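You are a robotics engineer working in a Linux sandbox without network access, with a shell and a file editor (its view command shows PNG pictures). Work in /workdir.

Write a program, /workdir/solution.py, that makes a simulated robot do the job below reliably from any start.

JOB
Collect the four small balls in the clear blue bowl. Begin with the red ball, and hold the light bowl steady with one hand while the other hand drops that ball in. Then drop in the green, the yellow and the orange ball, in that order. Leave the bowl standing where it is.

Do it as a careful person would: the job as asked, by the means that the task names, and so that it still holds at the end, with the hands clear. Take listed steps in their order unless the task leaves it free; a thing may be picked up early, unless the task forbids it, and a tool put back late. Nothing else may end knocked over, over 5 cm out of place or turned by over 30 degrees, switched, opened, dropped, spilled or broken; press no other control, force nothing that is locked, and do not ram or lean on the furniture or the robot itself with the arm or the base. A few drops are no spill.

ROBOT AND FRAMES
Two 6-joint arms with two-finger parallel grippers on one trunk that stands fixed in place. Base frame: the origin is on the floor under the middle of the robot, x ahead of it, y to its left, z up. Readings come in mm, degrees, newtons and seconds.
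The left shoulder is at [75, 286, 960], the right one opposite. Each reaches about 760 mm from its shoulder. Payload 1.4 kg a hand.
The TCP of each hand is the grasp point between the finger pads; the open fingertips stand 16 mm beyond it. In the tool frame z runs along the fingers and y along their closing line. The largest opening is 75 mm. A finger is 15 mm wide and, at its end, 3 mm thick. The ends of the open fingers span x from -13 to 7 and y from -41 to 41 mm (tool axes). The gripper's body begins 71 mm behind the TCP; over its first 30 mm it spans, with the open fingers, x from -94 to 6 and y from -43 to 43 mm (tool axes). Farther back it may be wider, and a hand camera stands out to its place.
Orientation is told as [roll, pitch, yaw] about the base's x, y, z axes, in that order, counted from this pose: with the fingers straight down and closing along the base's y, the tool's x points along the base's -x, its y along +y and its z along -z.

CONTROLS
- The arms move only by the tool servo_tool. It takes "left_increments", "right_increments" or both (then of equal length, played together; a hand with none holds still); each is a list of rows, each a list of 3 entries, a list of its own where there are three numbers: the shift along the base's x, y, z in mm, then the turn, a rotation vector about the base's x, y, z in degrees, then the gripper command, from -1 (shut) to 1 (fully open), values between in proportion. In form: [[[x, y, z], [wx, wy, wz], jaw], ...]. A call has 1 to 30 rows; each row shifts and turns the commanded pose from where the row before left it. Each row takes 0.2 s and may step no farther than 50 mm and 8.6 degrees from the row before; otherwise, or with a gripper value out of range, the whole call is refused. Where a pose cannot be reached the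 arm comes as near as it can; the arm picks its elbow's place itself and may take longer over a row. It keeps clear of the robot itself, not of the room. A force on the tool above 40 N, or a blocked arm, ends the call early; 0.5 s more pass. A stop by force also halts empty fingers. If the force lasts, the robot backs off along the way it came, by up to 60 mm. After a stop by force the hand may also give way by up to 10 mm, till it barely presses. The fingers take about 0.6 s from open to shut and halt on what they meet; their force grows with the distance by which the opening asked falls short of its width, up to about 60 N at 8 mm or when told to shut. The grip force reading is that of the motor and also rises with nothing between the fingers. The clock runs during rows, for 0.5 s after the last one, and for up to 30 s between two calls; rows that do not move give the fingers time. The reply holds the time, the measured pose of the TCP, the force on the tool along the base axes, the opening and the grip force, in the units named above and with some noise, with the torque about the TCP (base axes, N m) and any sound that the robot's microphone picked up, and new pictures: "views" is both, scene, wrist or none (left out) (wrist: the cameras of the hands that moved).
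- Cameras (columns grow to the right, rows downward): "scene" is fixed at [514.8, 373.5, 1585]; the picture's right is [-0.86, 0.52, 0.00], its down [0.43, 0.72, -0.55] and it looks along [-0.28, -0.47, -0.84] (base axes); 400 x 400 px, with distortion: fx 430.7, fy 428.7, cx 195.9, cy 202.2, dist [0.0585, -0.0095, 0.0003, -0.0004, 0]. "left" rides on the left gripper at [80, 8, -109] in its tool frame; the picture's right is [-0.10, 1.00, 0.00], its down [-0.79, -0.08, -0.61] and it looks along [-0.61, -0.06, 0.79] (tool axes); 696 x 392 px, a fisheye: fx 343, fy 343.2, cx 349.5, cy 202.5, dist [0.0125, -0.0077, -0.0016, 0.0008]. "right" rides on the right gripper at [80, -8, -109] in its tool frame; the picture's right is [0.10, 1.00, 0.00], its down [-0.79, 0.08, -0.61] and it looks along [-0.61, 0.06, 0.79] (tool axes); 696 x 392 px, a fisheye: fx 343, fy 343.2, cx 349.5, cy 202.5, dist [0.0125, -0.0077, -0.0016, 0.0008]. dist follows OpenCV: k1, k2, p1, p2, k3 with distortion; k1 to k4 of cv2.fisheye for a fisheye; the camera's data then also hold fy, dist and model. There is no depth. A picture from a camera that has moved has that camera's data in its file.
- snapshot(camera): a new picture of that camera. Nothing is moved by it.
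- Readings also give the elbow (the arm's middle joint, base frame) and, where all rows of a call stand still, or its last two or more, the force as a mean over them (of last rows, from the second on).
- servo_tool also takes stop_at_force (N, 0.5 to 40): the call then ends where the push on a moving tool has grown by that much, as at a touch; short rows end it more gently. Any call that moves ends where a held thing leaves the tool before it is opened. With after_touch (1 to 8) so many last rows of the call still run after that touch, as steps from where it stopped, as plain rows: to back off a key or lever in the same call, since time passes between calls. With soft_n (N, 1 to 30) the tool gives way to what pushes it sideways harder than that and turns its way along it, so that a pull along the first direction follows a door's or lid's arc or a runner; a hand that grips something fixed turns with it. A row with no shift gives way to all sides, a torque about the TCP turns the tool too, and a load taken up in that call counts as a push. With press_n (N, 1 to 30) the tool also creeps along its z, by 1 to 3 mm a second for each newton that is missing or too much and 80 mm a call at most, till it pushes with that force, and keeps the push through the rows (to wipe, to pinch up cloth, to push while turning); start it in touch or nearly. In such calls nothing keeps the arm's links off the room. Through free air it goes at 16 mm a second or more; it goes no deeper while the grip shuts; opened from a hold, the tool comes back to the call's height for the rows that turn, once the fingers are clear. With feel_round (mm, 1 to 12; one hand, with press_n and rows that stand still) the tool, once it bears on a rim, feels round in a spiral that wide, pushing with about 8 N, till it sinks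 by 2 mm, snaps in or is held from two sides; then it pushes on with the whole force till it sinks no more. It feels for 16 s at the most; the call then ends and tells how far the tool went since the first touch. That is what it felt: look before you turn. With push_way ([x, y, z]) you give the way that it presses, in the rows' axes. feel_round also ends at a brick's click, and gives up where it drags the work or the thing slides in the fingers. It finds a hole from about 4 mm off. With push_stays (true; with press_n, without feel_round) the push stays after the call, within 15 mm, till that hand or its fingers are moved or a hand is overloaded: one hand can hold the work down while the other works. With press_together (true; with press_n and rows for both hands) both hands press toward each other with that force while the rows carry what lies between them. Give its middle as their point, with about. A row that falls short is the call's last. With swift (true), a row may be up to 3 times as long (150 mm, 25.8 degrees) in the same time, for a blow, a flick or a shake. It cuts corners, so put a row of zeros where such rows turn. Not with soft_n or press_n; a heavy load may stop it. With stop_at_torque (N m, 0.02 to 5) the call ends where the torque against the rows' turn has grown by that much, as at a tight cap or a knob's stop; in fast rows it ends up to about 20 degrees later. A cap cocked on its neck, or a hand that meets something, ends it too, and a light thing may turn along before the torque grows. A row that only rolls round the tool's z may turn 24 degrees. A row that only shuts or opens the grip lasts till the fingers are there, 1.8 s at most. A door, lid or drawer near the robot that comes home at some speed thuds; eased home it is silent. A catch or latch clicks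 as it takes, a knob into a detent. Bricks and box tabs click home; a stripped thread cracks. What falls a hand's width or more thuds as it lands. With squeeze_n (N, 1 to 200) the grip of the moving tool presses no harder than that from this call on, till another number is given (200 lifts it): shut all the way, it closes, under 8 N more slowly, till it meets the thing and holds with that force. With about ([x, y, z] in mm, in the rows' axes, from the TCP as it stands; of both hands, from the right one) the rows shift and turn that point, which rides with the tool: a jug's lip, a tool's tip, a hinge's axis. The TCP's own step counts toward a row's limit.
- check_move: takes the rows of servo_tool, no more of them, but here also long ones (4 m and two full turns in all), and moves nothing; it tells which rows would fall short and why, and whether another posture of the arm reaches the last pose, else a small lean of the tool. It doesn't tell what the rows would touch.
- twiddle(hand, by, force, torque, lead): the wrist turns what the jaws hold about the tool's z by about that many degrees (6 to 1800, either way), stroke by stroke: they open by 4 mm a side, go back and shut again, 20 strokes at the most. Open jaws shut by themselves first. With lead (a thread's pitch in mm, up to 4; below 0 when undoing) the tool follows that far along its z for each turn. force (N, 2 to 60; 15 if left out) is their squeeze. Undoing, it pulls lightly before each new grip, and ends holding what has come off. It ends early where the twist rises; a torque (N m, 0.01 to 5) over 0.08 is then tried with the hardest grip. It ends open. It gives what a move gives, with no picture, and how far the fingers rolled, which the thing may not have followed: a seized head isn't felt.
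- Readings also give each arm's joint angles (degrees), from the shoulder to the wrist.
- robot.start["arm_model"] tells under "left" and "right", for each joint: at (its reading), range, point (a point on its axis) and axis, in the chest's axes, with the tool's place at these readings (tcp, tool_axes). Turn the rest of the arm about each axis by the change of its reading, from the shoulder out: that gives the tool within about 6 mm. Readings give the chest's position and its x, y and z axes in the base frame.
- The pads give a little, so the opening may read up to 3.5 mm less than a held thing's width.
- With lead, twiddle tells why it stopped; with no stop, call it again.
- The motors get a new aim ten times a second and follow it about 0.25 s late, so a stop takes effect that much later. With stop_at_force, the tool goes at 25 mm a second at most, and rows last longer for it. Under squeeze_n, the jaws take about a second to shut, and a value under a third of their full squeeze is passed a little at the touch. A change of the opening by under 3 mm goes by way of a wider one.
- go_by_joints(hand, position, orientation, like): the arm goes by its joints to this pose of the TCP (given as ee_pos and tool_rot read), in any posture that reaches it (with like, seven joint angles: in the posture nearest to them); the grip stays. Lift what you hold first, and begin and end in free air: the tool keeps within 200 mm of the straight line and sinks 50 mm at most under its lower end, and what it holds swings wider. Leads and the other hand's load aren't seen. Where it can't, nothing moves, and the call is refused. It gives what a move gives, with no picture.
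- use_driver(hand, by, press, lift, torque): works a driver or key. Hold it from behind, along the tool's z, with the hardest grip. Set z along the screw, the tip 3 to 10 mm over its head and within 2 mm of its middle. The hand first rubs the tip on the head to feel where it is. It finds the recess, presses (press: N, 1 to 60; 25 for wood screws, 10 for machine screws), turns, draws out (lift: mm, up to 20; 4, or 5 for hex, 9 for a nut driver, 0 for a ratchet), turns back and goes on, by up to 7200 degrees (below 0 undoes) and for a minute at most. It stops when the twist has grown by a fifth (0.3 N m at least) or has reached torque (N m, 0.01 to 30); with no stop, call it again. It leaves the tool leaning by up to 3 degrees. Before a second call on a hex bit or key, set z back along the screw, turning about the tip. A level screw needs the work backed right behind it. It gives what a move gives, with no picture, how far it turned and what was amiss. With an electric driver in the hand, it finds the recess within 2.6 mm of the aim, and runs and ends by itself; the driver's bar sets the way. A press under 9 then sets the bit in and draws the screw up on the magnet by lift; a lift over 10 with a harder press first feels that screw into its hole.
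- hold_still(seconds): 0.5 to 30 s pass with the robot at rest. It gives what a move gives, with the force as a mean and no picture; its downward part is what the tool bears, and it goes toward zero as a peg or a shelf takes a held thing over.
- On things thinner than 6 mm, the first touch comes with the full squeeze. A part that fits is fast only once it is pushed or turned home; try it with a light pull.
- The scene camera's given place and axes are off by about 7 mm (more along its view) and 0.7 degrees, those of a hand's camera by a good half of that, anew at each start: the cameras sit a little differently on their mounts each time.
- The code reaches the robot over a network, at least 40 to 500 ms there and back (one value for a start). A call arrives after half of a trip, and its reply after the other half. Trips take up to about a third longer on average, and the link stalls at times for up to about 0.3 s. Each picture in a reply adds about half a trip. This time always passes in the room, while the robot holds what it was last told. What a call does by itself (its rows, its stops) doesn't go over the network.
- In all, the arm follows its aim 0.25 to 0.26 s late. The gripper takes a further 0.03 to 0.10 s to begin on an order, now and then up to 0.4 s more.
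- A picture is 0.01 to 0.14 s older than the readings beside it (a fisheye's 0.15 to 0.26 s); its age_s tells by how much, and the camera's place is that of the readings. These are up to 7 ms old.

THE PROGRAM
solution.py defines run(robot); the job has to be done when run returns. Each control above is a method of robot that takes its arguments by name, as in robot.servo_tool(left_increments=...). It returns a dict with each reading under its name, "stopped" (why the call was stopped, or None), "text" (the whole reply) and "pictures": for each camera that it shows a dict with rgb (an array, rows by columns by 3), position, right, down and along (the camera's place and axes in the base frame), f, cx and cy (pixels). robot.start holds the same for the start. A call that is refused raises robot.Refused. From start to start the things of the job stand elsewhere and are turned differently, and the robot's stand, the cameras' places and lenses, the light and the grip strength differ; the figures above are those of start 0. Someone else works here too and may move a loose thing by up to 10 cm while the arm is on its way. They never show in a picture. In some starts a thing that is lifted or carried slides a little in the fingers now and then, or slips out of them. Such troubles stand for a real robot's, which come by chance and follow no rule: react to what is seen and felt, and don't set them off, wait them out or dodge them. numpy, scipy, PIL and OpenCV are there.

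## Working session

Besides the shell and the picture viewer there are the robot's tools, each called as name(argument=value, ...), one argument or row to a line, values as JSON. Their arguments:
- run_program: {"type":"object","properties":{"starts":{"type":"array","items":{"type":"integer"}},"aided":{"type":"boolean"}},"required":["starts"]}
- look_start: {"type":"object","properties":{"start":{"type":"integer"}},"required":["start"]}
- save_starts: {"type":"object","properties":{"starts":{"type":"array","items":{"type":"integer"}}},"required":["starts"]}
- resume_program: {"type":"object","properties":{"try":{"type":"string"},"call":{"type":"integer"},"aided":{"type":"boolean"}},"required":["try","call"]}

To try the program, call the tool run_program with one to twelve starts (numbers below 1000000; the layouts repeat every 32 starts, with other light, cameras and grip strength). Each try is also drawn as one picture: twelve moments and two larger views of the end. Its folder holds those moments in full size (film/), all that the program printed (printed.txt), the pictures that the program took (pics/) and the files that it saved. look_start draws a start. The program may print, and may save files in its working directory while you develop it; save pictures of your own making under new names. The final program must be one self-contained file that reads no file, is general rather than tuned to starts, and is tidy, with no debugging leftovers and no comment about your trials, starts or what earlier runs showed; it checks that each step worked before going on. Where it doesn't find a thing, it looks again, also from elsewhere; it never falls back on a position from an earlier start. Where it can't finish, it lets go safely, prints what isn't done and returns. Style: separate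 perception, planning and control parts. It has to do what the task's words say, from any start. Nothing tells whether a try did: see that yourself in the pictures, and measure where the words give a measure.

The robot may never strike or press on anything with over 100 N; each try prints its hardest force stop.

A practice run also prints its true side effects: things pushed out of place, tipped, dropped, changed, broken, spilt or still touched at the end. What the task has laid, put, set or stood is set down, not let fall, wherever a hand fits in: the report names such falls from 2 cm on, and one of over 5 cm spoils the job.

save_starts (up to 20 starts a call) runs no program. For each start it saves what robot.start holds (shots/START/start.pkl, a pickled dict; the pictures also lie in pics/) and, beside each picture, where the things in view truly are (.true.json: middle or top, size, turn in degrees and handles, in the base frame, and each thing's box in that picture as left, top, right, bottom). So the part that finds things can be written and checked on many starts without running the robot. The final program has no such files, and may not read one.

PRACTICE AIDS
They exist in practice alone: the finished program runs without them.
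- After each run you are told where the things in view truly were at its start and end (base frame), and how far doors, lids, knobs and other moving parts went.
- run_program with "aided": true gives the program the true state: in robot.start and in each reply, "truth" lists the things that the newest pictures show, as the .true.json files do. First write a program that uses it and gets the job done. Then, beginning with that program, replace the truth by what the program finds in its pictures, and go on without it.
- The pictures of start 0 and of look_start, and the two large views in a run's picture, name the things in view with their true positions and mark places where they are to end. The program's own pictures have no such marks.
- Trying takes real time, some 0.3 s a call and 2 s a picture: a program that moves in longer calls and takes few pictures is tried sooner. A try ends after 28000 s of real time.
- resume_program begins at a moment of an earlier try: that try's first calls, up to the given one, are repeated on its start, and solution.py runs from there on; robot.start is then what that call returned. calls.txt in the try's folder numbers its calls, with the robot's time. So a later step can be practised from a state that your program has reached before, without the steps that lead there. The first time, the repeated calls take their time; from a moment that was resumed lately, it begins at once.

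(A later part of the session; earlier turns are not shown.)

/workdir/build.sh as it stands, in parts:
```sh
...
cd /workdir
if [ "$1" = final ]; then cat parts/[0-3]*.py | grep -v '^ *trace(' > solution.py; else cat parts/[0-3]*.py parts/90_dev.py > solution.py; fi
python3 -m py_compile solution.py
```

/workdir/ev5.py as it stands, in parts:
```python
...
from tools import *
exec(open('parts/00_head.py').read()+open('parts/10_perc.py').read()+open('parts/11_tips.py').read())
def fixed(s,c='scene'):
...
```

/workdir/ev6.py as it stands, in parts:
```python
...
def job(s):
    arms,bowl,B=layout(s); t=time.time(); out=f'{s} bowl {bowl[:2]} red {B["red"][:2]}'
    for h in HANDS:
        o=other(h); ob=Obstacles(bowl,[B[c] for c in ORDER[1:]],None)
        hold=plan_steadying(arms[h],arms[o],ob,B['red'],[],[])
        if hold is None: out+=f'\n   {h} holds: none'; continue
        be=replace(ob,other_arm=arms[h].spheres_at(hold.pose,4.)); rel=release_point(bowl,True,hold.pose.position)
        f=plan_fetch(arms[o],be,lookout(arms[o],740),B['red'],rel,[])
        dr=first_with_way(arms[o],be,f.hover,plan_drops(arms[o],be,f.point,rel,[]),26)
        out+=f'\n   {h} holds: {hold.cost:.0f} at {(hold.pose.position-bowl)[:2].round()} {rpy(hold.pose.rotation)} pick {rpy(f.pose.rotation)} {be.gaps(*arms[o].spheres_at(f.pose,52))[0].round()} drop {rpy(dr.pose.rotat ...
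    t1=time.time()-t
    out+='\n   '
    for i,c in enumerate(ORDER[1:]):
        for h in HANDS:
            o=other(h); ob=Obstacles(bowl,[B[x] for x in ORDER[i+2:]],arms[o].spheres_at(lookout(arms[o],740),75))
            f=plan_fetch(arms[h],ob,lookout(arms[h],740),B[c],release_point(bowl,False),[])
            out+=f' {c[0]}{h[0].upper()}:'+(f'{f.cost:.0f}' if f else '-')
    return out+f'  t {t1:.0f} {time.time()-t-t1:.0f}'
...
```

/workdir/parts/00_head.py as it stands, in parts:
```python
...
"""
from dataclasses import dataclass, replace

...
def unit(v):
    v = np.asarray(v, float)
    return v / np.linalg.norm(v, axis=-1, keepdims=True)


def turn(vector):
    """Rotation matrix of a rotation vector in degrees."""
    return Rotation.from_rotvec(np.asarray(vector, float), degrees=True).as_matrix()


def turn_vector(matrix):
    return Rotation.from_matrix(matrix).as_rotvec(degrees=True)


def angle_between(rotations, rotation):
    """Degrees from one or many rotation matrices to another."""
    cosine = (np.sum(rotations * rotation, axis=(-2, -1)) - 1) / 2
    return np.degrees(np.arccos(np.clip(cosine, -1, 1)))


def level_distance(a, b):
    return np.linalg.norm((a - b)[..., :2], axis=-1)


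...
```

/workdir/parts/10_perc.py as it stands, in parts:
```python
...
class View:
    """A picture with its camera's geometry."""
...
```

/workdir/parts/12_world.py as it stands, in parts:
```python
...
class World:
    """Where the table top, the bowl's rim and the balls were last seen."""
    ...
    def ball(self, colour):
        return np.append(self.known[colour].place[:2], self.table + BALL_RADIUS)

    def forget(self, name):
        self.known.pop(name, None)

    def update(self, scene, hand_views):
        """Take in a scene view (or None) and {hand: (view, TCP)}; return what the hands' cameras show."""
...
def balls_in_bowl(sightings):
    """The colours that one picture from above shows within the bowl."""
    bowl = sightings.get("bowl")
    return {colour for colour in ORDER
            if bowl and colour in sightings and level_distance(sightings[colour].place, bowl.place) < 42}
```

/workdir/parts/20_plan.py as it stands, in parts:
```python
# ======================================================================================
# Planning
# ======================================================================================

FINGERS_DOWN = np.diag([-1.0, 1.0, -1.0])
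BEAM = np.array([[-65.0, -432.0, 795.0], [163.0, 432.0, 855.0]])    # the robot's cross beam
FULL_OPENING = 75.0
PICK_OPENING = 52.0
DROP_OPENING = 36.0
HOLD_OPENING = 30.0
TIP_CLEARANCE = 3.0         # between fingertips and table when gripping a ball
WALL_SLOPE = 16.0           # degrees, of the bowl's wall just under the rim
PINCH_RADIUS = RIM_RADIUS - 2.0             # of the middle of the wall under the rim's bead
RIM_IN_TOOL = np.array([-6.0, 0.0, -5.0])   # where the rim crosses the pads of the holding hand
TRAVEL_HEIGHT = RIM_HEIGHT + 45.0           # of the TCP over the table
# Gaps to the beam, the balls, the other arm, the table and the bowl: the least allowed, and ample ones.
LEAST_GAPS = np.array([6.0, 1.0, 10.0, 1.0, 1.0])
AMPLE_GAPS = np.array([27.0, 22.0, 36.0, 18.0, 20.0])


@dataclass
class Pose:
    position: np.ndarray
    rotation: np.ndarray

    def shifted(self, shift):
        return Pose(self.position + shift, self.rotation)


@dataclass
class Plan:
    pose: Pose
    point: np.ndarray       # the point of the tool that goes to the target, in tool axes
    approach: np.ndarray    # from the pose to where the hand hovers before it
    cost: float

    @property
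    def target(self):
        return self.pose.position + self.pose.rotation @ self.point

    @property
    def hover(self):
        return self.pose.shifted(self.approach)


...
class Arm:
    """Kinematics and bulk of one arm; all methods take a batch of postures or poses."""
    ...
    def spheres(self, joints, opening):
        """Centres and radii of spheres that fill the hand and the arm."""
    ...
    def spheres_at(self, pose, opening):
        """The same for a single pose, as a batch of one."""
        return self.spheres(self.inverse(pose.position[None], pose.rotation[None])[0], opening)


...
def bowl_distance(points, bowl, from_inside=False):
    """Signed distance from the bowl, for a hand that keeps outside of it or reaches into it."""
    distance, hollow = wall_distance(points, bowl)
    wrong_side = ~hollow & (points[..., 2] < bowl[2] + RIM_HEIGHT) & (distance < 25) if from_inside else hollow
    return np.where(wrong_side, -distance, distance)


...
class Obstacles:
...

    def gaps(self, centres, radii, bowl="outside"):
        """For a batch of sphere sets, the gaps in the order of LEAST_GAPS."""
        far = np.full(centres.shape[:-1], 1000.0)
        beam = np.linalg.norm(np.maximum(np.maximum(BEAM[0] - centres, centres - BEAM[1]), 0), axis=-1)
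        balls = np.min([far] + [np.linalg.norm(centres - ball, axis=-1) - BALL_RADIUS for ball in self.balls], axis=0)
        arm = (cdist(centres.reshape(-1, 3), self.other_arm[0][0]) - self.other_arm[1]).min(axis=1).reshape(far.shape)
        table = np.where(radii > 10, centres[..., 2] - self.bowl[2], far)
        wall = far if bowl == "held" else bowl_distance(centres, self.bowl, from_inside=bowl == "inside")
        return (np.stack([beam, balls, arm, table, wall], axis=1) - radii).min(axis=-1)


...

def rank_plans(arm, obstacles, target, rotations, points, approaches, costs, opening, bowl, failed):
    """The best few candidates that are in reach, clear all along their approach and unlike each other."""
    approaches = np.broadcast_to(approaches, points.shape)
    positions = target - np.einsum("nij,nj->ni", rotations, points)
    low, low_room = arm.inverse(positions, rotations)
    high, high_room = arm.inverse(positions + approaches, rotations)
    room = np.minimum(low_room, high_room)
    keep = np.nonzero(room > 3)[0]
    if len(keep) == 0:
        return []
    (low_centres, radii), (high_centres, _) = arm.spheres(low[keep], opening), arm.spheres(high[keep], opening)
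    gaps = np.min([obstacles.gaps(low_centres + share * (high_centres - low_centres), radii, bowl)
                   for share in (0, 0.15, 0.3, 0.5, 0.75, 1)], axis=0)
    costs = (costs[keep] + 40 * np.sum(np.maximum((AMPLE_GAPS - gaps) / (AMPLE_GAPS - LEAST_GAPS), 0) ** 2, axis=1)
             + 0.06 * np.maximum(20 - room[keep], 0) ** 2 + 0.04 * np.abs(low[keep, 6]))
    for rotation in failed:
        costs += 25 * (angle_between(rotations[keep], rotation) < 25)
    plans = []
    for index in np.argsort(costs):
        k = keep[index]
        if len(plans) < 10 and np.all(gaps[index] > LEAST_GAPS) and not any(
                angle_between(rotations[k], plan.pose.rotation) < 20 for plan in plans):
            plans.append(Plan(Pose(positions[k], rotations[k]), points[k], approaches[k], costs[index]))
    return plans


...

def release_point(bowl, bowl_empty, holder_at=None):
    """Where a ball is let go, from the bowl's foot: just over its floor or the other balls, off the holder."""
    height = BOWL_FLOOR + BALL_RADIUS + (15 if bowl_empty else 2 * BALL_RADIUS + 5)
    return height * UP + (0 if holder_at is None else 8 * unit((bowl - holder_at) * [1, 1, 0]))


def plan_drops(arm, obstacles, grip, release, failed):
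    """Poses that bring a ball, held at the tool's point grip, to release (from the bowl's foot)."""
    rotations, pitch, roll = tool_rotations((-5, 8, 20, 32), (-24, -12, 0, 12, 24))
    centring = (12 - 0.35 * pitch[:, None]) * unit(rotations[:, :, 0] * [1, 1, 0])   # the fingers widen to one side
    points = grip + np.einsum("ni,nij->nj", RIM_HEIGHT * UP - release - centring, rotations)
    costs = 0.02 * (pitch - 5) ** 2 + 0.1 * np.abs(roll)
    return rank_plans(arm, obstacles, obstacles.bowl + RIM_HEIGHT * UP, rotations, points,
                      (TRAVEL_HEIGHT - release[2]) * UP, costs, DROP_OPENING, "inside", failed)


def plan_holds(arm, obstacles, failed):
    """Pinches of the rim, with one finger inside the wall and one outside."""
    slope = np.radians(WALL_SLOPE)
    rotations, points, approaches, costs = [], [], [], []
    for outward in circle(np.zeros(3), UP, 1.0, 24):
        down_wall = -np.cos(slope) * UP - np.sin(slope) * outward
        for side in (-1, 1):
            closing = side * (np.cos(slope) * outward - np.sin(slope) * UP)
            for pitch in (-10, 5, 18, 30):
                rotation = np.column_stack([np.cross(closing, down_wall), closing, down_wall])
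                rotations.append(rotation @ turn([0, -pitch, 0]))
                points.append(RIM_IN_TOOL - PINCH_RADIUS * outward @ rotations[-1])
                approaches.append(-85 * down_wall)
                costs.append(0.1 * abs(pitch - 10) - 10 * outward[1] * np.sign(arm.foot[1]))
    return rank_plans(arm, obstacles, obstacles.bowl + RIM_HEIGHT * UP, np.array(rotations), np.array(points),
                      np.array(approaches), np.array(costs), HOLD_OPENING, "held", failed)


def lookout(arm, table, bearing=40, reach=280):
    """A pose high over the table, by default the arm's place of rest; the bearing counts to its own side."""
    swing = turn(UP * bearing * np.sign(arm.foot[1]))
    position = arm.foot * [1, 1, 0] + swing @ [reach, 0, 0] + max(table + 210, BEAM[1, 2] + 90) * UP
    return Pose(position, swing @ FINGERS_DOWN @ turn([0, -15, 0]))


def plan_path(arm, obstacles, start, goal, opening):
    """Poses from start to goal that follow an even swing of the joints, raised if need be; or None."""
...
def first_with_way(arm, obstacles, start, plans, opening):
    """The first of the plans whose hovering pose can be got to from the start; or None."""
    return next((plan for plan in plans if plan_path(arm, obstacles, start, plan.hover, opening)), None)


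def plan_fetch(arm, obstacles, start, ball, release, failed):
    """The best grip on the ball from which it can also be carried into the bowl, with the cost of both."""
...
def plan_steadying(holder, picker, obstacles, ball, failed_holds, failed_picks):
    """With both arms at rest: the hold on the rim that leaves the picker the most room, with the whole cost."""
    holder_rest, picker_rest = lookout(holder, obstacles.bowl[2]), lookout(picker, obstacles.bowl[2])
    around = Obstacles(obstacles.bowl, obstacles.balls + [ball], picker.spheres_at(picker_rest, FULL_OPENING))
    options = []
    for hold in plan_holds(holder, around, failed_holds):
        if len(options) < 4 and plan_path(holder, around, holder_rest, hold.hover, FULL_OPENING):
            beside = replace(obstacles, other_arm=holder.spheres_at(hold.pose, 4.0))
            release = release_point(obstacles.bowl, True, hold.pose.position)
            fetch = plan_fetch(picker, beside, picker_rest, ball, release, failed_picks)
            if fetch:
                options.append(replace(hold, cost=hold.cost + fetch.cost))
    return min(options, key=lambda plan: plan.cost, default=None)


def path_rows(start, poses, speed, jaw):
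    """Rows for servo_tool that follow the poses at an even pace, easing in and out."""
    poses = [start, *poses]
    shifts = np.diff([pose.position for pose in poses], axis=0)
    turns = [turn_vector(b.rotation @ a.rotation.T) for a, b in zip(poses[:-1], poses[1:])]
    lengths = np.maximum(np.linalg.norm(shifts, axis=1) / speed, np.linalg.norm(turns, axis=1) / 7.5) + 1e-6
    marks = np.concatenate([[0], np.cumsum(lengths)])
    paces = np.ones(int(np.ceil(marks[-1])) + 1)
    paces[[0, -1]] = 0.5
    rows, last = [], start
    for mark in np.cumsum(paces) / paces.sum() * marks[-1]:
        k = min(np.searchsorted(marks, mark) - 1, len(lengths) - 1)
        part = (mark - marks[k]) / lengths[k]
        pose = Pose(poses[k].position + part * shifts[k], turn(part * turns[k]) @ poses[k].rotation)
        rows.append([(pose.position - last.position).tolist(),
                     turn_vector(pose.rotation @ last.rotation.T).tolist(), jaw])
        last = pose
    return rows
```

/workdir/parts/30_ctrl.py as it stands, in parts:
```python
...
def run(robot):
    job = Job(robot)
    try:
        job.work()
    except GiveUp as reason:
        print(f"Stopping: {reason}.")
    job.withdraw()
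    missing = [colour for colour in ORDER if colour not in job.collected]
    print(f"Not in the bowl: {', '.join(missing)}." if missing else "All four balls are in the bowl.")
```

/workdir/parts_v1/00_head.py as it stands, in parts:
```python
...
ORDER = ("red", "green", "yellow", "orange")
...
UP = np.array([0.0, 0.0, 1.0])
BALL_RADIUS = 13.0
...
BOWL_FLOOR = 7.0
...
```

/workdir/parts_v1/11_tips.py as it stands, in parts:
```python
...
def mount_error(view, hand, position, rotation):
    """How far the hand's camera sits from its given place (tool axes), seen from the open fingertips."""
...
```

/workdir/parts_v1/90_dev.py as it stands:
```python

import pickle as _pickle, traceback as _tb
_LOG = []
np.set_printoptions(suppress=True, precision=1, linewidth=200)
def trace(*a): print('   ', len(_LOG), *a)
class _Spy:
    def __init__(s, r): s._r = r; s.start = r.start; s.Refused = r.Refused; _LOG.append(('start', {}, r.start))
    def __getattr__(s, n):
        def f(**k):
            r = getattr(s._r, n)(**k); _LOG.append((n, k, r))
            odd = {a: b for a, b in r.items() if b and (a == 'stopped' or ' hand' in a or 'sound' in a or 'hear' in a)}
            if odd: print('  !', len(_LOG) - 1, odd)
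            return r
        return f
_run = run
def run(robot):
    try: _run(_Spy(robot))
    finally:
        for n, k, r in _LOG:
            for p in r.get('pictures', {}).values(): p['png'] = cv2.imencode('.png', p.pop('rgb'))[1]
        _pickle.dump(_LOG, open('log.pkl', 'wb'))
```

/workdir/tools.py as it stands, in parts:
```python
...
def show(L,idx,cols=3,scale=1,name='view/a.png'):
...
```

```bash
cd /workdir && python3 - <<'EOF'
p='parts/20_plan.py'; s=open(p).read()
a=s.index('def release_point'); b=s.index('def plan_drops')
s=s[:a]+'''def release_point(bowl, holder_at=None):
    """Where a ball is let go, from the bowl's foot: just clear of the balls in it, a little off the holder."""
    height = BOWL_FLOOR + 3 * BALL_RADIUS + 3
    return height * UP + (0 if holder_at is None else 8 * unit((bowl - holder_at) * [1, 1, 0]))


'''+s[b:]
s=s.replace("release_point(obstacles.bowl, True, hold.pose.position)","release_point(obstacles.bowl, hold.pose.position)")
s=s.replace("centring = (12 - 0.35 * pitch[:, None])","centring = (8 - 0.3 * pitch[:, None])")
s=s.replace('''def lookout(arm''','''def still_clear(arm, obstacles, goal, opening, bowl):
    """Whether a planned pose, now set on its target as seen from nearby, has kept its room."""
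    return np.all(obstacles.gaps(*arm.spheres_at(goal, opening), bowl) > LEAST_GAPS - [4, 4, 14, 20, 4])


def lookout(arm''')
open(p,'w').write(s)

open('parts/30_ctrl.py','w').write('''

# ======================================================================================
# Control
# ======================================================================================

TRAVEL_SPEED, CARRY_SPEED, NEAR_SPEED = 40.0, 20.0, 15.0    # mm a row
BALL_SQUEEZE, RIM_SQUEEZE = 25.0, 15.0                      # N
BALL_TOLERANCE = np.array([3.0, 4.0, 2.2])                  # before the fingers shut, in tool axes
RIM_TOLERANCE = np.array([6.0, 2.5, 4.0])
MAX_ROWS = 30
ATTEMPTS = 9


class Trouble(Exception):
    """A step did not work out; it can be tried afresh."""


class GiveUp(Exception):
    """The job cannot be finished."""


def other(hand):
    return HANDS[1 - HANDS.index(hand)]


def title(name):
    return "the bowl" if name == "bowl" else f"the {name} ball"


class Rig:
    """The robot's calls and its newest readings."""

    def __init__(self, robot):
        self.robot = robot
        self.reading = robot.start
        self.asked_opening = dict.fromkeys(HANDS, FULL_OPENING)
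        self._mount_errors = {hand: [] for hand in HANDS}

    def pose(self, hand):
        angles = Rotation.from_euler("xyz", self.reading[f"{hand}_tool_rot"], degrees=True)
        return Pose(np.array(self.reading[f"{hand}_ee_pos"], float), angles.as_matrix() @ FINGERS_DOWN)

    def joints(self, hand):
        return np.array(self.reading[f"{hand}_joint angles"], float)

    def opening(self, hand):
        return self.reading[f"{hand}_opening"]

    def holds_ball(self, hand):
        return self.asked_opening[hand] == 0 and 14 < self.opening(hand) < 2 * BALL_RADIUS + 4

    def holds_rim(self, hand):
        return self.asked_opening[hand] == 0 and 1.2 < self.opening(hand) < 11

    def _play(self, hand, steps, views="none", **options):
        rows = [[*step, 2 * self.asked_opening[hand] / FULL_OPENING - 1] for step in steps]
        for first in range(0, len(rows), MAX_ROWS):
            shown = views if first + MAX_ROWS >= len(rows) else "none"
            try:
                self.reading = self.robot.servo_tool(**{f"{hand}_increments": rows[first:first + MAX_ROWS]},
                                                     views=shown, **options)
            except self.robot.Refused as refusal:
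                raise Trouble(f"a move of the {hand} hand was refused: {refusal}") from refusal
            if self.reading["stopped"]:
                raise Trouble(f"the {hand} hand was stopped: {self.reading['stopped']}")

    def follow(self, hand, poses, speed, views="none", opening=None):
        """Move through the poses, setting the fingers on the way; rests a moment before a picture."""
        if opening is not None:
            self.asked_opening[hand] = opening
        self._play(hand, path_steps(self.pose(hand), poses, speed) + [REST] * (0 if views == "none" else 2), views)
        short = np.linalg.norm(self.pose(hand).position - poses[-1].position)
        twist = angle_between(self.pose(hand).rotation, poses[-1].rotation)
        if short > 30 or twist > 8:
            raise Trouble(f"the {hand} hand fell {short:.0f} mm and {twist:.0f} degrees short")

    def fingers(self, hand, opening, views="none", **options):
        self.asked_opening[hand] = opening
        self._play(hand, [REST] * 3, views, **options)

    def wait(self, hand, views):
        self._play(hand, [REST] * 2, views)

    def views(self):
        """The newest pictures: the scene's view or None, and {hand: (view, TCP)}."""
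        pictures = self.reading["pictures"]
        hand_views = {}
        for hand in (hand for hand in HANDS if hand in pictures):
            pose, errors = self.pose(hand), self._mount_errors[hand]
            if len(errors) < 5 and self.opening(hand) > FULL_OPENING - 1.5:
                error = mount_error(View(pictures[hand]), hand, pose.position, pose.rotation)
                if error is not None:
                    errors.append(error)
            shift = pose.rotation @ np.median(errors, axis=0) if errors else np.zeros(3)
            hand_views[hand] = View(pictures[hand], shift), pose.position
        return View(pictures["scene"]) if "scene" in pictures else None, hand_views


class Job:
    def __init__(self, robot):
        self.rig = Rig(robot)
        self.world = World()
        start = robot.start
        self.arms = {hand: Arm(start["arm_model"][hand], start["chest position"], start["chest axes"])
                     for hand in HANDS}
        self.collected = set()
        self.seen_inside = set()                    # what the last look into the bowl showed
        self.holder = None                          # the hand that is on the bowl's rim
        self.way_out = dict.fromkeys(HANDS)         # for a hand that is down: the pose to back out to
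        self.taken_from = dict.fromkeys(HANDS)      # the plan by which a hand's ball was picked up
        self.parked = dict.fromkeys(HANDS, False)
        self.failed = {hand: [] for hand in HANDS}  # tool rotations that led to trouble

    # ---- looking ----

    def look(self):
        return self.world.update(*self.rig.views())

    def watch(self, hand, name):
        """Look for a thing from where the hand is, until it lies still; it is forgotten if it does not show."""
        last = None
        for _ in range(10):
            self.world.forget(name)
            self.rig.wait(hand, "both")
            self.look()
            seen = self.world.known.get(name)
            if seen is None or (last is not None and level_distance(seen.place, last.place) < 2 + 0.1 * seen.spread):
                return
            last = seen

    def locate(self, name):
        """Find a thing whose place is not known: with the arms out of the way, then from over the table."""
        if name in self.world.known:
            return
        for hand in sorted(HANDS, key=lambda hand: hand == self.holder):
            self.park(hand)
            self.watch(hand, name)
            if name in self.world.known:
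                return
        for bearing, reach in ((0, 330), (-45, 330), (-25, 470), (20, 450), (60, 330), (95, 300), (-70, 300)):
            for hand in HANDS:
                with suppress(Trouble):
                    self.park(other(hand))
                    self.travel(hand, lookout(self.arms[hand], self.table(), bearing, reach))
                    self.watch(hand, name)
                if name in self.world.known:
                    return
        raise GiveUp(f"{title(name)} is nowhere to be seen")

    def look_into_bowl(self):
        """Look down into the bowl with a hand's camera."""
        for hand in sorted(set(HANDS) - {self.holder}, key=lambda hand: self.reach(hand, self.world.bowl)):
            if other(hand) != self.holder:
                self.park(other(hand))
            plan = self.drop_plan(hand, None, np.zeros(3))
            if plan is not None:
                self.failed[hand].append(plan.pose.rotation)
                self.travel(hand, plan.hover, "both", FULL_OPENING)
                self.seen_inside = balls_in_bowl(self.look())
                return
        raise Trouble("no hand can get over the bowl")

    # ---- moving ----

    def table(self):
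        """The table's height; until it has been seen, the highest that fits under the robot's beam."""
        return BEAM[0, 2] if self.world.table is None else self.world.table

    def reach(self, hand, place):
        return level_distance(place, self.arms[hand].foot)

    def obstacles(self, hand, but=None):
        arm = self.arms[other(hand)].spheres(self.rig.joints(other(hand))[None], self.rig.opening(other(hand)))
        balls = [self.world.ball(colour) for colour in ORDER
                 if colour != but and colour in self.world.known and colour not in self.collected]
        bowl = self.world.bowl if "bowl" in self.world.known else np.array([np.inf, 0.0, self.table()])
        return Obstacles(bowl, balls, arm)

    def travel(self, hand, goal, views="none", opening=None):
        """Go to a pose in free air; a hand that holds a ball goes slowly and keeps its grip."""
        carrying = self.rig.holds_ball(hand)
        path = plan_path(self.arms[hand], self.obstacles(hand), self.rig.pose(hand), goal,
                         self.rig.opening(hand) if carrying else FULL_OPENING)
        if path is None:
            raise Trouble(f"the {hand} hand has no free way")
        self.parked[hand] = False
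        self.rig.follow(hand, path, CARRY_SPEED if carrying else TRAVEL_SPEED, views, None if carrying else opening)

    def back_out(self, hand, views="none"):
        """Raise a hand that is down at a ball or the bowl; of all it grips it takes only a ball along."""
        if self.way_out[hand] is None:
            return
        if self.rig.asked_opening[hand] == 0 and not self.rig.holds_ball(hand):
            self.rig.fingers(hand, HOLD_OPENING)
        if hand == self.holder:
            self.holder = None
        self.rig.follow(hand, [self.way_out[hand]], CARRY_SPEED, views)
        self.way_out[hand] = None

    def park(self, hand, views="none"):
        if hand == self.holder:
            self.park(other(hand))
        self.back_out(hand)
        if not self.parked[hand]:
            self.travel(hand, lookout(self.arms[hand], self.table()), views, FULL_OPENING)
            self.parked[hand] = True

    def aim(self, name, plan, leeway):
        """The plan, set on its target as the newest picture of the hand's camera shows that."""
        seen = self.look().get(name)
        if seen is None:
            if name != "bowl" or self.holder is None:
                self.world.forget(name)
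            raise Trouble(f"{title(name)} does not show under the hand")
        if level_distance(seen.place, plan.target) > leeway:
            raise Trouble(f"{title(name)} is not where it was")
        rotation = plan.pose.rotation
        if name == "bowl":
            rotation = turn(np.degrees(np.cross(plan.upright, seen.found.normal))) @ rotation
            plan = replace(plan, upright=seen.found.normal)
        return replace(plan, pose=Pose(seen.place - rotation @ plan.point, rotation))

    def descend(self, hand, name, plan, shares):
        """Go down the plan's approach in stages, aiming anew before each; returns the plan as last aimed."""
        for stage, share in enumerate(shares):
            plan = self.aim(name, plan, 20 if stage else 40)
            trace(hand, name, share, (plan.pose.position - self.rig.pose(hand).position) @ plan.pose.rotation)
            if not still_clear(self.arms[hand], self.obstacles(hand, but=name), plan):
                raise Trouble(f"there is less room at {title(name)} than it seemed")
            self.way_out[hand] = plan.hover
            self.rig.follow(hand, [plan.pose.shifted(share * plan.approach)], NEAR_SPEED, "wrist",
                            None if self.rig.holds_ball(hand) else plan.opening)
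        return plan

    def settle(self, hand, name, plan, tolerance):
        """Correct the hand's place till it is within the tolerance; a short run-up frees joints that stick."""
        for slack in (1.0, 1.2, 1.5, 1.8):
            plan = self.aim(name, plan, 12)
            miss = (plan.pose.position - self.rig.pose(hand).position) @ plan.pose.rotation
            trace(hand, name, "settle", miss)
            if np.all(np.abs(miss) < slack * tolerance):
                return plan
            self.rig.follow(hand, [plan.pose.shifted(28 * unit(plan.approach)), plan.pose], NEAR_SPEED, "wrist")
        raise Trouble(f"the {hand} hand does not settle at {title(name)}")

    @contextmanager
    def trying(self, hand, plan):
        """Should what follows fail, later plans lean towards other ways of holding the hand."""
        try:
            yield
        except Trouble:
            self.failed[hand].append(plan.pose.rotation)
            raise

    # ---- choosing ----

    def release_point(self):
        return release_point(self.world.bowl, self.rig.pose(self.holder).position if self.holder else None)

    def fetch_plan(self, hand, colour):
        """How a hand would fetch the ball from where it is, the other one holding the bowl or at rest."""
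        obstacles = self.obstacles(hand, but=colour)
        if self.holder is None:
            idle = self.arms[other(hand)]
            obstacles.other_arm = idle.spheres_at(lookout(idle, self.table()), FULL_OPENING)
        return plan_fetch(self.arms[hand], obstacles, self.rig.pose(hand), self.world.ball(colour),
                          self.release_point(), self.failed[hand])

    def hold_plan(self, hand, colour):
        return plan_steadying(self.arms[hand], self.arms[other(hand)], self.obstacles(hand, but=colour),
                              self.world.ball(colour), self.failed[hand], self.failed[other(hand)])

    def drop_plan(self, hand, colour, grip):
        obstacles = self.obstacles(hand, but=colour)
        plans = plan_drops(self.arms[hand], obstacles, grip, self.release_point(), self.failed[hand])
        return first_with_way(self.arms[hand], obstacles, self.rig.pose(hand), plans, self.rig.opening(hand))

    @staticmethod
    def best_hand(plan_for, colour, hands=HANDS):
        plans = {hand: plan for hand in hands if (plan := plan_for(hand, colour))}
        trace({hand: round(plan.cost) for hand, plan in plans.items()})
        return min(plans.items(), key=lambda item: item[1].cost, default=(None, None))

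    # ---- the steps ----

    def hold_bowl(self, colour):
        """Pinch the rim with the hand that leaves the other one free for this ball."""
        hand, plan = self.best_hand(self.hold_plan, colour)
        if plan is None:
            raise Trouble(f"neither hand can hold the bowl while the other fetches {title(colour)}")
        with self.trying(hand, plan):
            self.park(other(hand))
            self.travel(hand, plan.hover, "both", FULL_OPENING)
            plan = self.settle(hand, "bowl", self.descend(hand, "bowl", plan, (0.75, 0.37, 0)), RIM_TOLERANCE)
            self.rig.fingers(hand, 0, "wrist", squeeze_n=RIM_SQUEEZE)
            self.aim("bowl", plan, 12)
            if not self.rig.holds_rim(hand):
                raise Trouble("the rim is not between the fingers")
        self.holder = hand

    def pick(self, hand, colour, plan):
        with self.trying(hand, plan):
            self.travel(hand, plan.hover, "both", FULL_OPENING)
            plan = self.settle(hand, colour, self.descend(hand, colour, plan, (0.45, 0.13, 0)), BALL_TOLERANCE)
            self.taken_from[hand] = plan
            self.rig.fingers(hand, 0, squeeze_n=BALL_SQUEEZE)
            if not self.rig.holds_ball(hand):
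                raise Trouble(f"the fingers missed {title(colour)}")
        self.world.forget(colour)
        self.back_out(hand)

    def lower_into_bowl(self, hand, colour):
        plan = self.drop_plan(hand, colour, self.taken_from[hand].point)
        if plan is None:
            raise Trouble(f"the {hand} hand cannot get into the bowl")
        with self.trying(hand, plan):
            self.travel(hand, plan.hover, "both")
            plan = self.descend(hand, "bowl", plan, (0.55, 0))
            seen = self.look().get("bowl")
            trace(hand, "drop", (plan.pose.position - self.rig.pose(hand).position), seen and seen.place - plan.target)
            if seen and seen.found.outline > 0.55 and level_distance(seen.place, plan.target) > 20:
                raise Trouble("the bowl is not where it was")

    def drop(self, hand, colour):
        for tries_left in (2, 1, 0):
            if not self.rig.holds_ball(hand):
                raise Trouble(f"{title(colour)} slipped out")
            try:
                self.locate("bowl")
                self.lower_into_bowl(hand, colour)
                break
            except Trouble as trouble:
                if not tries_left or not self.rig.holds_ball(hand):
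                    raise
                print(f"Aiming again: {trouble}.")
                self.back_out(hand)
        if colour == ORDER[0] and not (self.holder and self.rig.holds_rim(self.holder)):
            raise Trouble("the bowl is no longer held")
        self.rig.fingers(hand, DROP_OPENING)
        self.back_out(hand, "both")
        self.world.forget(colour)
        self.seen_inside = balls_in_bowl(self.look())

    def set_down(self, hand):
        """Put a ball that cannot be brought in back where it lay."""
        plan = self.taken_from[hand]
        self.back_out(hand)
        self.travel(hand, plan.hover)
        self.way_out[hand] = plan.hover
        self.rig.follow(hand, [plan.pose.shifted(0.2 * plan.approach)], NEAR_SPEED)
        self.rig.follow(hand, [plan.pose], NEAR_SPEED)
        self.rig.fingers(hand, PICK_OPENING)

    def free_hands(self):
        """Leave each hand empty and raised, but for one that has a sound hold of the bowl."""
        for hand in sorted(HANDS, key=lambda hand: hand == self.holder):
            if self.rig.holds_ball(hand):
                self.set_down(hand)
            if hand != self.holder or not self.rig.holds_rim(hand):
                self.back_out(hand)

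    def bring_in(self, colour, afresh):
        """One attempt at getting a ball into the bowl."""
        self.free_hands()
        if afresh:
            self.watch(self.last_hand, colour)
        self.locate("bowl")
        self.locate(colour)
        if level_distance(self.world.ball(colour), self.world.bowl) < 50:
            self.look_into_bowl()
            if colour in self.seen_inside:
                return
        if self.holder and colour != ORDER[0]:
            self.park(self.holder)
        if self.holder is None and colour == ORDER[0]:
            self.hold_bowl(colour)
        hand, plan = self.best_hand(self.fetch_plan, colour, [hand for hand in HANDS if hand != self.holder])
        if plan is None:
            for hand in HANDS:
                self.park(hand)
            raise Trouble(f"no hand can get at {title(colour)}")
        self.last_hand = hand
        if self.holder is None:
            self.park(other(hand))
        self.pick(hand, colour, plan)
        self.drop(hand, colour)
        if colour not in self.seen_inside:
            raise Trouble(f"{title(colour)} does not show in the bowl")

    def collect(self, colour, afresh=False):
        self.failed = {hand: [] for hand in HANDS}
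        self.collected.discard(colour)
        for attempt in range(ATTEMPTS):
            try:
                self.bring_in(colour, afresh or attempt > 0)
            except Trouble as trouble:
                print(f"Trying again: {trouble}.")
            else:
                self.collected.add(colour)
                return
        raise GiveUp(f"{title(colour)} could not be brought in")

    def work(self):
        self.look()
        for hand in HANDS:
            with suppress(Trouble):
                self.park(hand, "wrist")
                self.look()
        for colour in ORDER:
            self.collect(colour)
        for colour in [colour for colour in ORDER if colour not in self.seen_inside]:
            self.collect(colour, afresh=True)

    def withdraw(self):
        """Let go of everything and bring both arms to rest, as far as that can be done safely."""
        for hand in 2 * HANDS:
            try:
                self.free_hands()
                self.park(hand)
            except Trouble as trouble:
                print(f"While withdrawing: {trouble}.")


def run(robot):
    job = Job(robot)
    try:
        job.work()
    except (GiveUp, Trouble) as reason:
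        print(f"Stopping: {reason}.")
    job.withdraw()
    missing = [colour for colour in ORDER if colour not in job.collected]
    print(f"Not in the bowl: {', '.join(missing)}." if missing else "All four balls are in the bowl.")
''')
EOF
```

```text
(no output)
```

```bash
cd /workdir && python3 - <<'EOF'
p='parts/00_head.py'; s=open(p).read()
s=s.replace("from dataclasses import","from contextlib import contextmanager, suppress\nfrom dataclasses import").replace("dataclass, replace","dataclass, field, replace")
open(p,'w').write(s)

p='parts/20_plan.py'; s=open(p).read()
s=s.replace('''    cost: float

    @property
    def target''','''    opening: float          # of the fingers along the approach
    bowl_side: str          # the hand keeps "outside" of the bowl, goes "inside" or is "astride" its rim
    cost: float
    upright: np.ndarray = field(default_factory=UP.copy)    # the bowl's axis that the pose was set for

    @property
    def target''')
s=s.replace('def gaps(self, centres, radii, bowl="outside"):','def gaps(self, centres, radii, bowl_side="outside"):')
s=s.replace('wall = far if bowl == "held" else bowl_distance(centres, self.bowl, from_inside=bowl == "inside")','wall = far if bowl_side == "astride" else bowl_distance(centres, self.bowl, bowl_side == "inside")')
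s=s.replace("costs, opening, bowl, failed):","costs, opening, bowl_side, failed):").replace("radii, bowl)\n","radii, bowl_side)\n")
s=s.replace("            plans.append(Plan(Pose(positions[k], rotations[k]), points[k], approaches[k], costs[index]))",
"            pose = Pose(positions[k], rotations[k])\n            plans.append(Plan(pose, points[k], approaches[k], opening, bowl_side, costs[index]))")
s=s.replace('HOLD_OPENING, "held", failed','HOLD_OPENING, "astride", failed')
a=s.index('def still_clear'); b=s.index('def lookout')
s=s[:a]+'''def still_clear(arm, obstacles, plan, target):
    """Whether a plan keeps its room, give or take the error of seeing, with the target at a new place."""
    pose = plan.pose.shifted((target - plan.target) * [1, 1, 0])
    return np.all(obstacles.gaps(*arm.spheres_at(pose, plan.opening), plan.bowl_side) > LEAST_GAPS - [4, 4, 14, 10, 4])


'''+s[b:]
s=s.replace('''def path_rows(start, poses, speed, jaw):
    """Rows for servo_tool that follow the poses at an even pace, easing in and out."""''','''def path_steps(start, poses, speed):
    """Steps (shift, turn) that follow the poses at an even pace, easing in and out."""''')
s=s.replace("rows, last = [], start","steps, last = [], start")
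s=s.replace('''        rows.append([(pose.position - last.position).tolist(),
                     turn_vector(pose.rotation @ last.rotation.T).tolist(), jaw])''','''        steps.append([(pose.position - last.position).tolist(), turn_vector(pose.rotation @ last.rotation.T).tolist()])''')
s=s.replace("    return rows\n","    return steps\n")
open(p,'w').write(s)

p='parts/30_ctrl.py'; s=open(p).read()
s=s.replace("MAX_ROWS = 30\n","REST = [[0.0, 0.0, 0.0], [0.0, 0.0, 0.0]]\nMAX_ROWS = 30\n")
s=s.replace("np.array([np.inf, 0.0, self.table()])","np.array([5000.0, 0.0, self.table()])")
s=s.replace('''            if self.reading["stopped"]:
                raise Trouble(f"the {hand} hand was stopped: {self.reading['stopped']}")
''','''            reason = self.reading["stopped"]
            if reason:
                self.reading = self.robot.hold_still(seconds=1.5)
                raise Trouble(f"the {hand} hand was stopped: {reason}")
''')
a=s.index('    def descend'); b=s.index('    def settle')
s=s[:a]+'''    def descend(self, hand, name, plan, shares):
        """Go down the plan's approach in stages, aiming anew before each; returns the plan as last aimed."""
        aimed = plan
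        for stage, share in enumerate(shares):
            aimed = self.aim(name, aimed, 20 if stage else 40)
            trace(hand, name, share, (aimed.pose.position - self.rig.pose(hand).position) @ aimed.pose.rotation)
            if not still_clear(self.arms[hand], self.obstacles(hand, but=name), plan, aimed.target):
                raise Trouble(f"there is less room at {title(name)} than it seemed")
            if self.rig.asked_opening[hand] > plan.opening:
                self.rig.fingers(hand, plan.opening)
            self.way_out[hand] = aimed.hover
            self.rig.follow(hand, [aimed.pose.shifted(share * plan.approach)], NEAR_SPEED, "wrist")
        return aimed

'''+s[b:]
s=s.replace("        self.way_out = dict.fromkeys","        self.last_hand = HANDS[0]                   # the hand that last went for a ball\n        self.way_out = dict.fromkeys")
s=s.replace("except (GiveUp, Trouble) as reason","except GiveUp as reason")
s=s.replace('''        if colour == ORDER[0] and not (self.holder''','''        if not self.rig.holds_ball(hand):
            raise Trouble(f"{title(colour)} slipped out")
        if colour == ORDER[0] and not (self.holder''')
open(p,'w').write(s)

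open('parts/90_dev.py','w').write('''

import pickle as _pickle
_LOG, _TRACE = [], []
np.set_printoptions(suppress=True, precision=1, linewidth=200)
def trace(*a): _TRACE.append(' '.join(str(x) for x in ('   ', len(_LOG) - 1, *a)))
_print = print
def print(*a): _print(len(_LOG) - 1, *a); trace('>>>', *a)
class _Spy:
    def __init__(s, r): s._r = r; s.start = r.start; s.Refused = r.Refused; _LOG.append(('start', {}, r.start))
    def __getattr__(s, n):
        def f(**k):
            r = getattr(s._r, n)(**k); _LOG.append((n, k, r))
            odd = {a: b for a, b in r.items() if b and (a == 'stopped' or ' hand' in a or 'sound' in a or 'hear' in a)}
            if odd: print('!', odd)
            return r
        return f
_run = run
def run(robot):
    try: _run(_Spy(robot))
    finally:
        for n, k, r in _LOG:
            for p in r.get('pictures', {}).values(): p['png'] = cv2.imencode('.png', p.pop('rgb'))[1]
        _pickle.dump(_LOG, open('log.pkl', 'wb'))
        open('trace.txt', 'w').write('\\n'.join(_TRACE) + '\\n')
''')
EOF
sed -i 's/release_point(bowl,True,/release_point(bowl,/; s/release_point(bowl,False)/release_point(bowl)/' ev6.py; ./build.sh && python3 ev6.py 0 7 12 | grep -v 'holds: none'; python3 -m pyflakes solution.py 2>&1 | head
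```

```text
0 bowl [400. -98.] red [ 444. -283.]
   left holds: 63 at [29. 55.] [-18. -29. -21.] pick [0. 0. 0.] [124.  44. 178.  64.  77.] drop [ 12.  -8. -15.] [110. 121.  19.  89.  11.]
    gL:51 gR:60 yL:- yR:49 oL:40 oR:66  t 4 2
7 bowl [231. 202.] red [392.  85.]
   left holds: 88 at [-23.  59.] [-16.  10.  12.] pick [  0. -10.  45.] [ 99.  29. 134.  64.  84.] drop [-12. -20. 165.] [23. 88. 23. 88.  9.]
    gL:27 gR:- yL:37 yR:56 oL:26 oR:-  t 12 2
12 bowl [460.  -7.] red [ 437. -221.]
   left holds: 56 at [13. 60.] [-18. -29.  -6.] pick [ 0.  0. 15.] [124.  70. 190.  64.  90.] drop [12. -8. -0.] [119.  96.  26.  89.  11.]
    gL:49 gR:70 yL:- yR:50 oL:44 oR:-  t 4 2
python3.13: No module named pyflakes
```

run_program(
  starts=[7,6,13,14,15,16,17,18],
  aided=true,
)

```text
start 7: the program ran to its end; ended at 216 s after 75 calls; force stops 0; side effects: none; picture: runs/006_start7/film.png
truly, at the start (base frame, mm): ball middle [392.0, 85.0, 753.0], turned -55.0 degrees; bowl middle [231.0, 202.0, 778.0], turned 100.0 degrees; ball middle [83.0, 499.0, 753.0], turned 84.0 degrees; ball middle [320.0, 94.0, 753.0], turned 135.0 degrees; ball middle [247.0, 398.0, 753.0], turned -48.0 degrees
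truly, at the end (base frame, mm): ball middle [230.0, 225.0, 757.0], turned 141.0 degrees; bowl middle [229.0, 200.0, 778.0], turned 101.0 degrees; ball middle [240.0, 178.0, 757.0], turned 60.0 degrees; ball middle [213.0, 180.0, 757.0], turned 151.0 degrees; ball middle [219.0, 203.0, 767.0], turned -152.0 degrees; plastic table sheet middle [548.0, 477.0, 741.0], its own corners [[33.0, 686.0, 740.0], [768.0, -53.0, 740.0], [1084.0, 265.0, 740.0], [473.0, 878.0, 740.0]], 100% lying open
3 ! {'left hand out of reach, approached as far as the arm can': "row 7 (row 7: the arm would meet the robot's body; short by 13.0 mm and 2.0 degrees)"}
5 ! {'left hand out of reach, approached as far as the arm can': "row 1 (row 1: the arm would meet the robot's body; short by 5.0 mm and 1.0 degrees)"}
5 Trying again: the left hand fell 32 mm and 6 degrees short.
6 ! {'left hand out of reach, approached as far as the arm can': "row 1 (row 1: the arm would meet the robot's body; short by 6.0 mm and 3.0 degrees)"}
34 ! {'left hand out of reach, approached as far as the arm can': "row 1 (row 1: the arm would meet the robot's body; short by 5.0 mm and 0.0 degrees)"}
34 Trying again: the left hand fell 36 mm and 0 degrees short.
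75 All four balls are in the bowl.

start 6: the program ran to its end; ended at 232 s after 80 calls; force stops 0; side effects: none; picture: runs/006_start6/film.png
truly, at the start (base frame, mm): ball middle [588.0, -178.0, 753.0], turned -21.0 degrees; bowl middle [378.0, -33.0, 778.0], turned -29.0 degrees; ball middle [416.0, 194.0, 753.0], turned 147.0 degrees; ball middle [617.0, -283.0, 753.0], turned 107.0 degrees; ball middle [476.0, 110.0, 753.0], turned 82.0 degrees
truly, at the end (base frame, mm): ball middle [381.0, -11.0, 757.0], turned -6.0 degrees; bowl middle [373.0, -35.0, 778.0], turned -32.0 degrees; ball middle [376.0, -61.0, 757.0], turned -137.0 degrees; ball middle [349.0, -36.0, 757.0], turned 50.0 degrees; ball middle [375.0, -36.0, 763.0], turned 54.0 degrees
truly, parts that move: laptop enter key slides from 0 (shut) to 2 (open) mm: -0 at the start, -0 to -0 on the way, -0 at the end; laptop power button slides from 0 (shut) to 1 (open) mm: -0 at the start, -0 to -0 on the way, -0 at the end
17 Trying again: the right hand does not settle at the red ball.
30 Aiming again: there is less room at the bowl than it seemed.
80 All four balls are in the bowl.

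start 13: the program ran to its end; ended at 189 s after 64 calls; force stops 0; side effects: none; picture: runs/006_start13/film.png
truly, at the start (base frame, mm): ball middle [486.0, -180.0, 753.0], turned 58.0 degrees; bowl middle [379.0, 27.0, 778.0], turned -15.0 degrees; ball middle [403.0, 301.0, 753.0], turned -113.0 degrees; ball middle [482.0, -289.0, 753.0], turned 147.0 degrees; ball middle [351.0, 205.0, 753.0], turned 28.0 degrees; ball tray middle [625.0, -435.0, 753.0], turned -90.0 degrees
truly, at the end (base frame, mm): ball middle [397.0, 7.0, 757.0], turned 7.0 degrees; bowl middle [379.0, 25.0, 778.0], turned -17.0 degrees; ball middle [366.0, 47.0, 757.0], turned -141.0 degrees; ball middle [360.0, 8.0, 757.0], turned 104.0 degrees; ball middle [379.0, 25.0, 763.0], turned -24.0 degrees; ball tray middle [625.0, -435.0, 753.0], turned -90.0 degrees
64 All four balls are in the bowl.

start 14: the program ran to its end; ended at 181 s after 65 calls; force stops 0; side effects: none; picture: runs/006_start14/film.png
truly, at the start (base frame, mm): ball middle [485.0, -192.0, 753.0], turned 15.0 degrees; bowl middle [390.0, -15.0, 778.0], turned 32.0 degrees; ball middle [379.0, 194.0, 753.0], turned -59.0 degrees; ball middle [369.0, -146.0, 753.0], turned -18.0 degrees; ball middle [292.0, 287.0, 753.0], turned -168.0 degrees; ball tray middle [575.0, -485.0, 753.0], turned -90.0 degrees
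truly, at the end (base frame, mm): ball middle [407.0, -36.0, 757.0], turned -10.0 degrees; bowl middle [389.0, -17.0, 778.0], turned 31.0 degrees; ball middle [380.0, 7.0, 757.0], turned 129.0 degrees; ball middle [365.0, -25.0, 757.0], turned 107.0 degrees; ball middle [390.0, -17.0, 762.0], turned 153.0 degrees; ball tray middle [575.0, -485.0, 753.0], turned -90.0 degrees
65 All four balls are in the bowl.

start 15: the program ran to its end; ended at 204 s after 68 calls; force stops 0; side effects: none; picture: runs/006_start15/film.png
truly, at the start (base frame, mm): ball middle [488.0, -235.0, 753.0], turned 21.0 degrees; bowl middle [507.0, -15.0, 778.0], turned 40.0 degrees; ball middle [554.0, 158.0, 753.0], turned 90.0 degrees; ball middle [514.0, -293.0, 753.0], turned -43.0 degrees; ball middle [380.0, 179.0, 753.0], turned -69.0 degrees
truly, at the end (base frame, mm): ball middle [479.0, -20.0, 757.0], turned -53.0 degrees; bowl middle [505.0, -16.0, 778.0], turned 37.0 degrees; ball middle [527.0, -3.0, 757.0], turned -164.0 degrees; ball middle [515.0, -34.0, 757.0], turned 64.0 degrees; ball middle [500.0, -3.0, 757.0], turned -110.0 degrees
68 All four balls are in the bowl.

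start 16: the program ran to its end; ended at 179 s after 65 calls; force stops 0; side effects: none; picture: runs/006_start16/film.png
truly, at the start (base frame, mm): ball middle [567.0, -117.0, 753.0], turned -27.0 degrees; bowl middle [469.0, 61.0, 778.0], turned 164.0 degrees; ball middle [439.0, 239.0, 753.0], turned 76.0 degrees; ball middle [576.0, -273.0, 753.0], turned 84.0 degrees; ball middle [500.0, 172.0, 753.0], turned 99.0 degrees
truly, at the end (base frame, mm): ball middle [472.0, 34.0, 757.0], turned 73.0 degrees; bowl middle [465.0, 59.0, 778.0], turned 161.0 degrees; ball middle [447.0, 77.0, 757.0], turned 21.0 degrees; ball middle [486.0, 70.0, 757.0], turned -169.0 degrees; ball middle [463.0, 58.0, 764.0], turned 31.0 degrees; ball tray middle [675.0, -485.0, 753.0], turned -90.0 degrees
65 All four balls are in the bowl.

start 17: the program ran to its end; ended at 176 s after 63 calls; force stops 0; side effects: none; picture: runs/006_start17/film.png
truly, at the start (base frame, mm): ball middle [449.0, -119.0, 753.0], turned -52.0 degrees; bowl middle [354.0, 32.0, 778.0], turned -147.0 degrees; ball middle [483.0, 123.0, 753.0], turned 19.0 degrees; ball middle [346.0, -137.0, 753.0], turned 160.0 degrees; ball middle [417.0, 299.0, 753.0], turned 55.0 degrees; ball tray middle [575.0, -485.0, 753.0], turned -90.0 degrees
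truly, at the end (base frame, mm): ball middle [361.0, 6.0, 757.0], turned -43.0 degrees; bowl middle [353.0, 30.0, 778.0], turned -148.0 degrees; ball middle [347.0, 55.0, 757.0], turned 36.0 degrees; ball middle [374.0, 33.0, 757.0], turned -171.0 degrees; ball middle [335.0, 14.0, 757.0], turned -80.0 degrees; ball tray middle [575.0, -485.0, 753.0], turned -90.0 degrees
63 All four balls are in the bowl.

start 18: the program ran to its end; ended at 193 s after 65 calls; force stops 0; side effects: none; picture: runs/006_start18/film.png
truly, at the start (base frame, mm): ball middle [486.0, -195.0, 753.0], turned 88.0 degrees; bowl middle [356.0, 51.0, 778.0], turned -161.0 degrees; ball middle [472.0, 84.0, 753.0], turned -104.0 degrees; ball middle [309.0, -134.0, 753.0], turned 119.0 degrees; ball middle [388.0, 394.0, 753.0], turned 116.0 degrees; ball tray middle [625.0, -435.0, 753.0], turned -90.0 degrees
truly, at the end (base frame, mm): ball middle [358.0, 24.0, 757.0], turned -5.0 degrees; bowl middle [356.0, 50.0, 778.0], turned -161.0 degrees; ball middle [364.0, 75.0, 757.0], turned -175.0 degrees; ball middle [331.0, 58.0, 757.0], turned -9.0 degrees; ball middle [356.0, 50.0, 762.0], turned 54.0 degrees; ball tray middle [625.0, -435.0, 753.0], turned -90.0 degrees
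65 All four balls are in the bowl.
```

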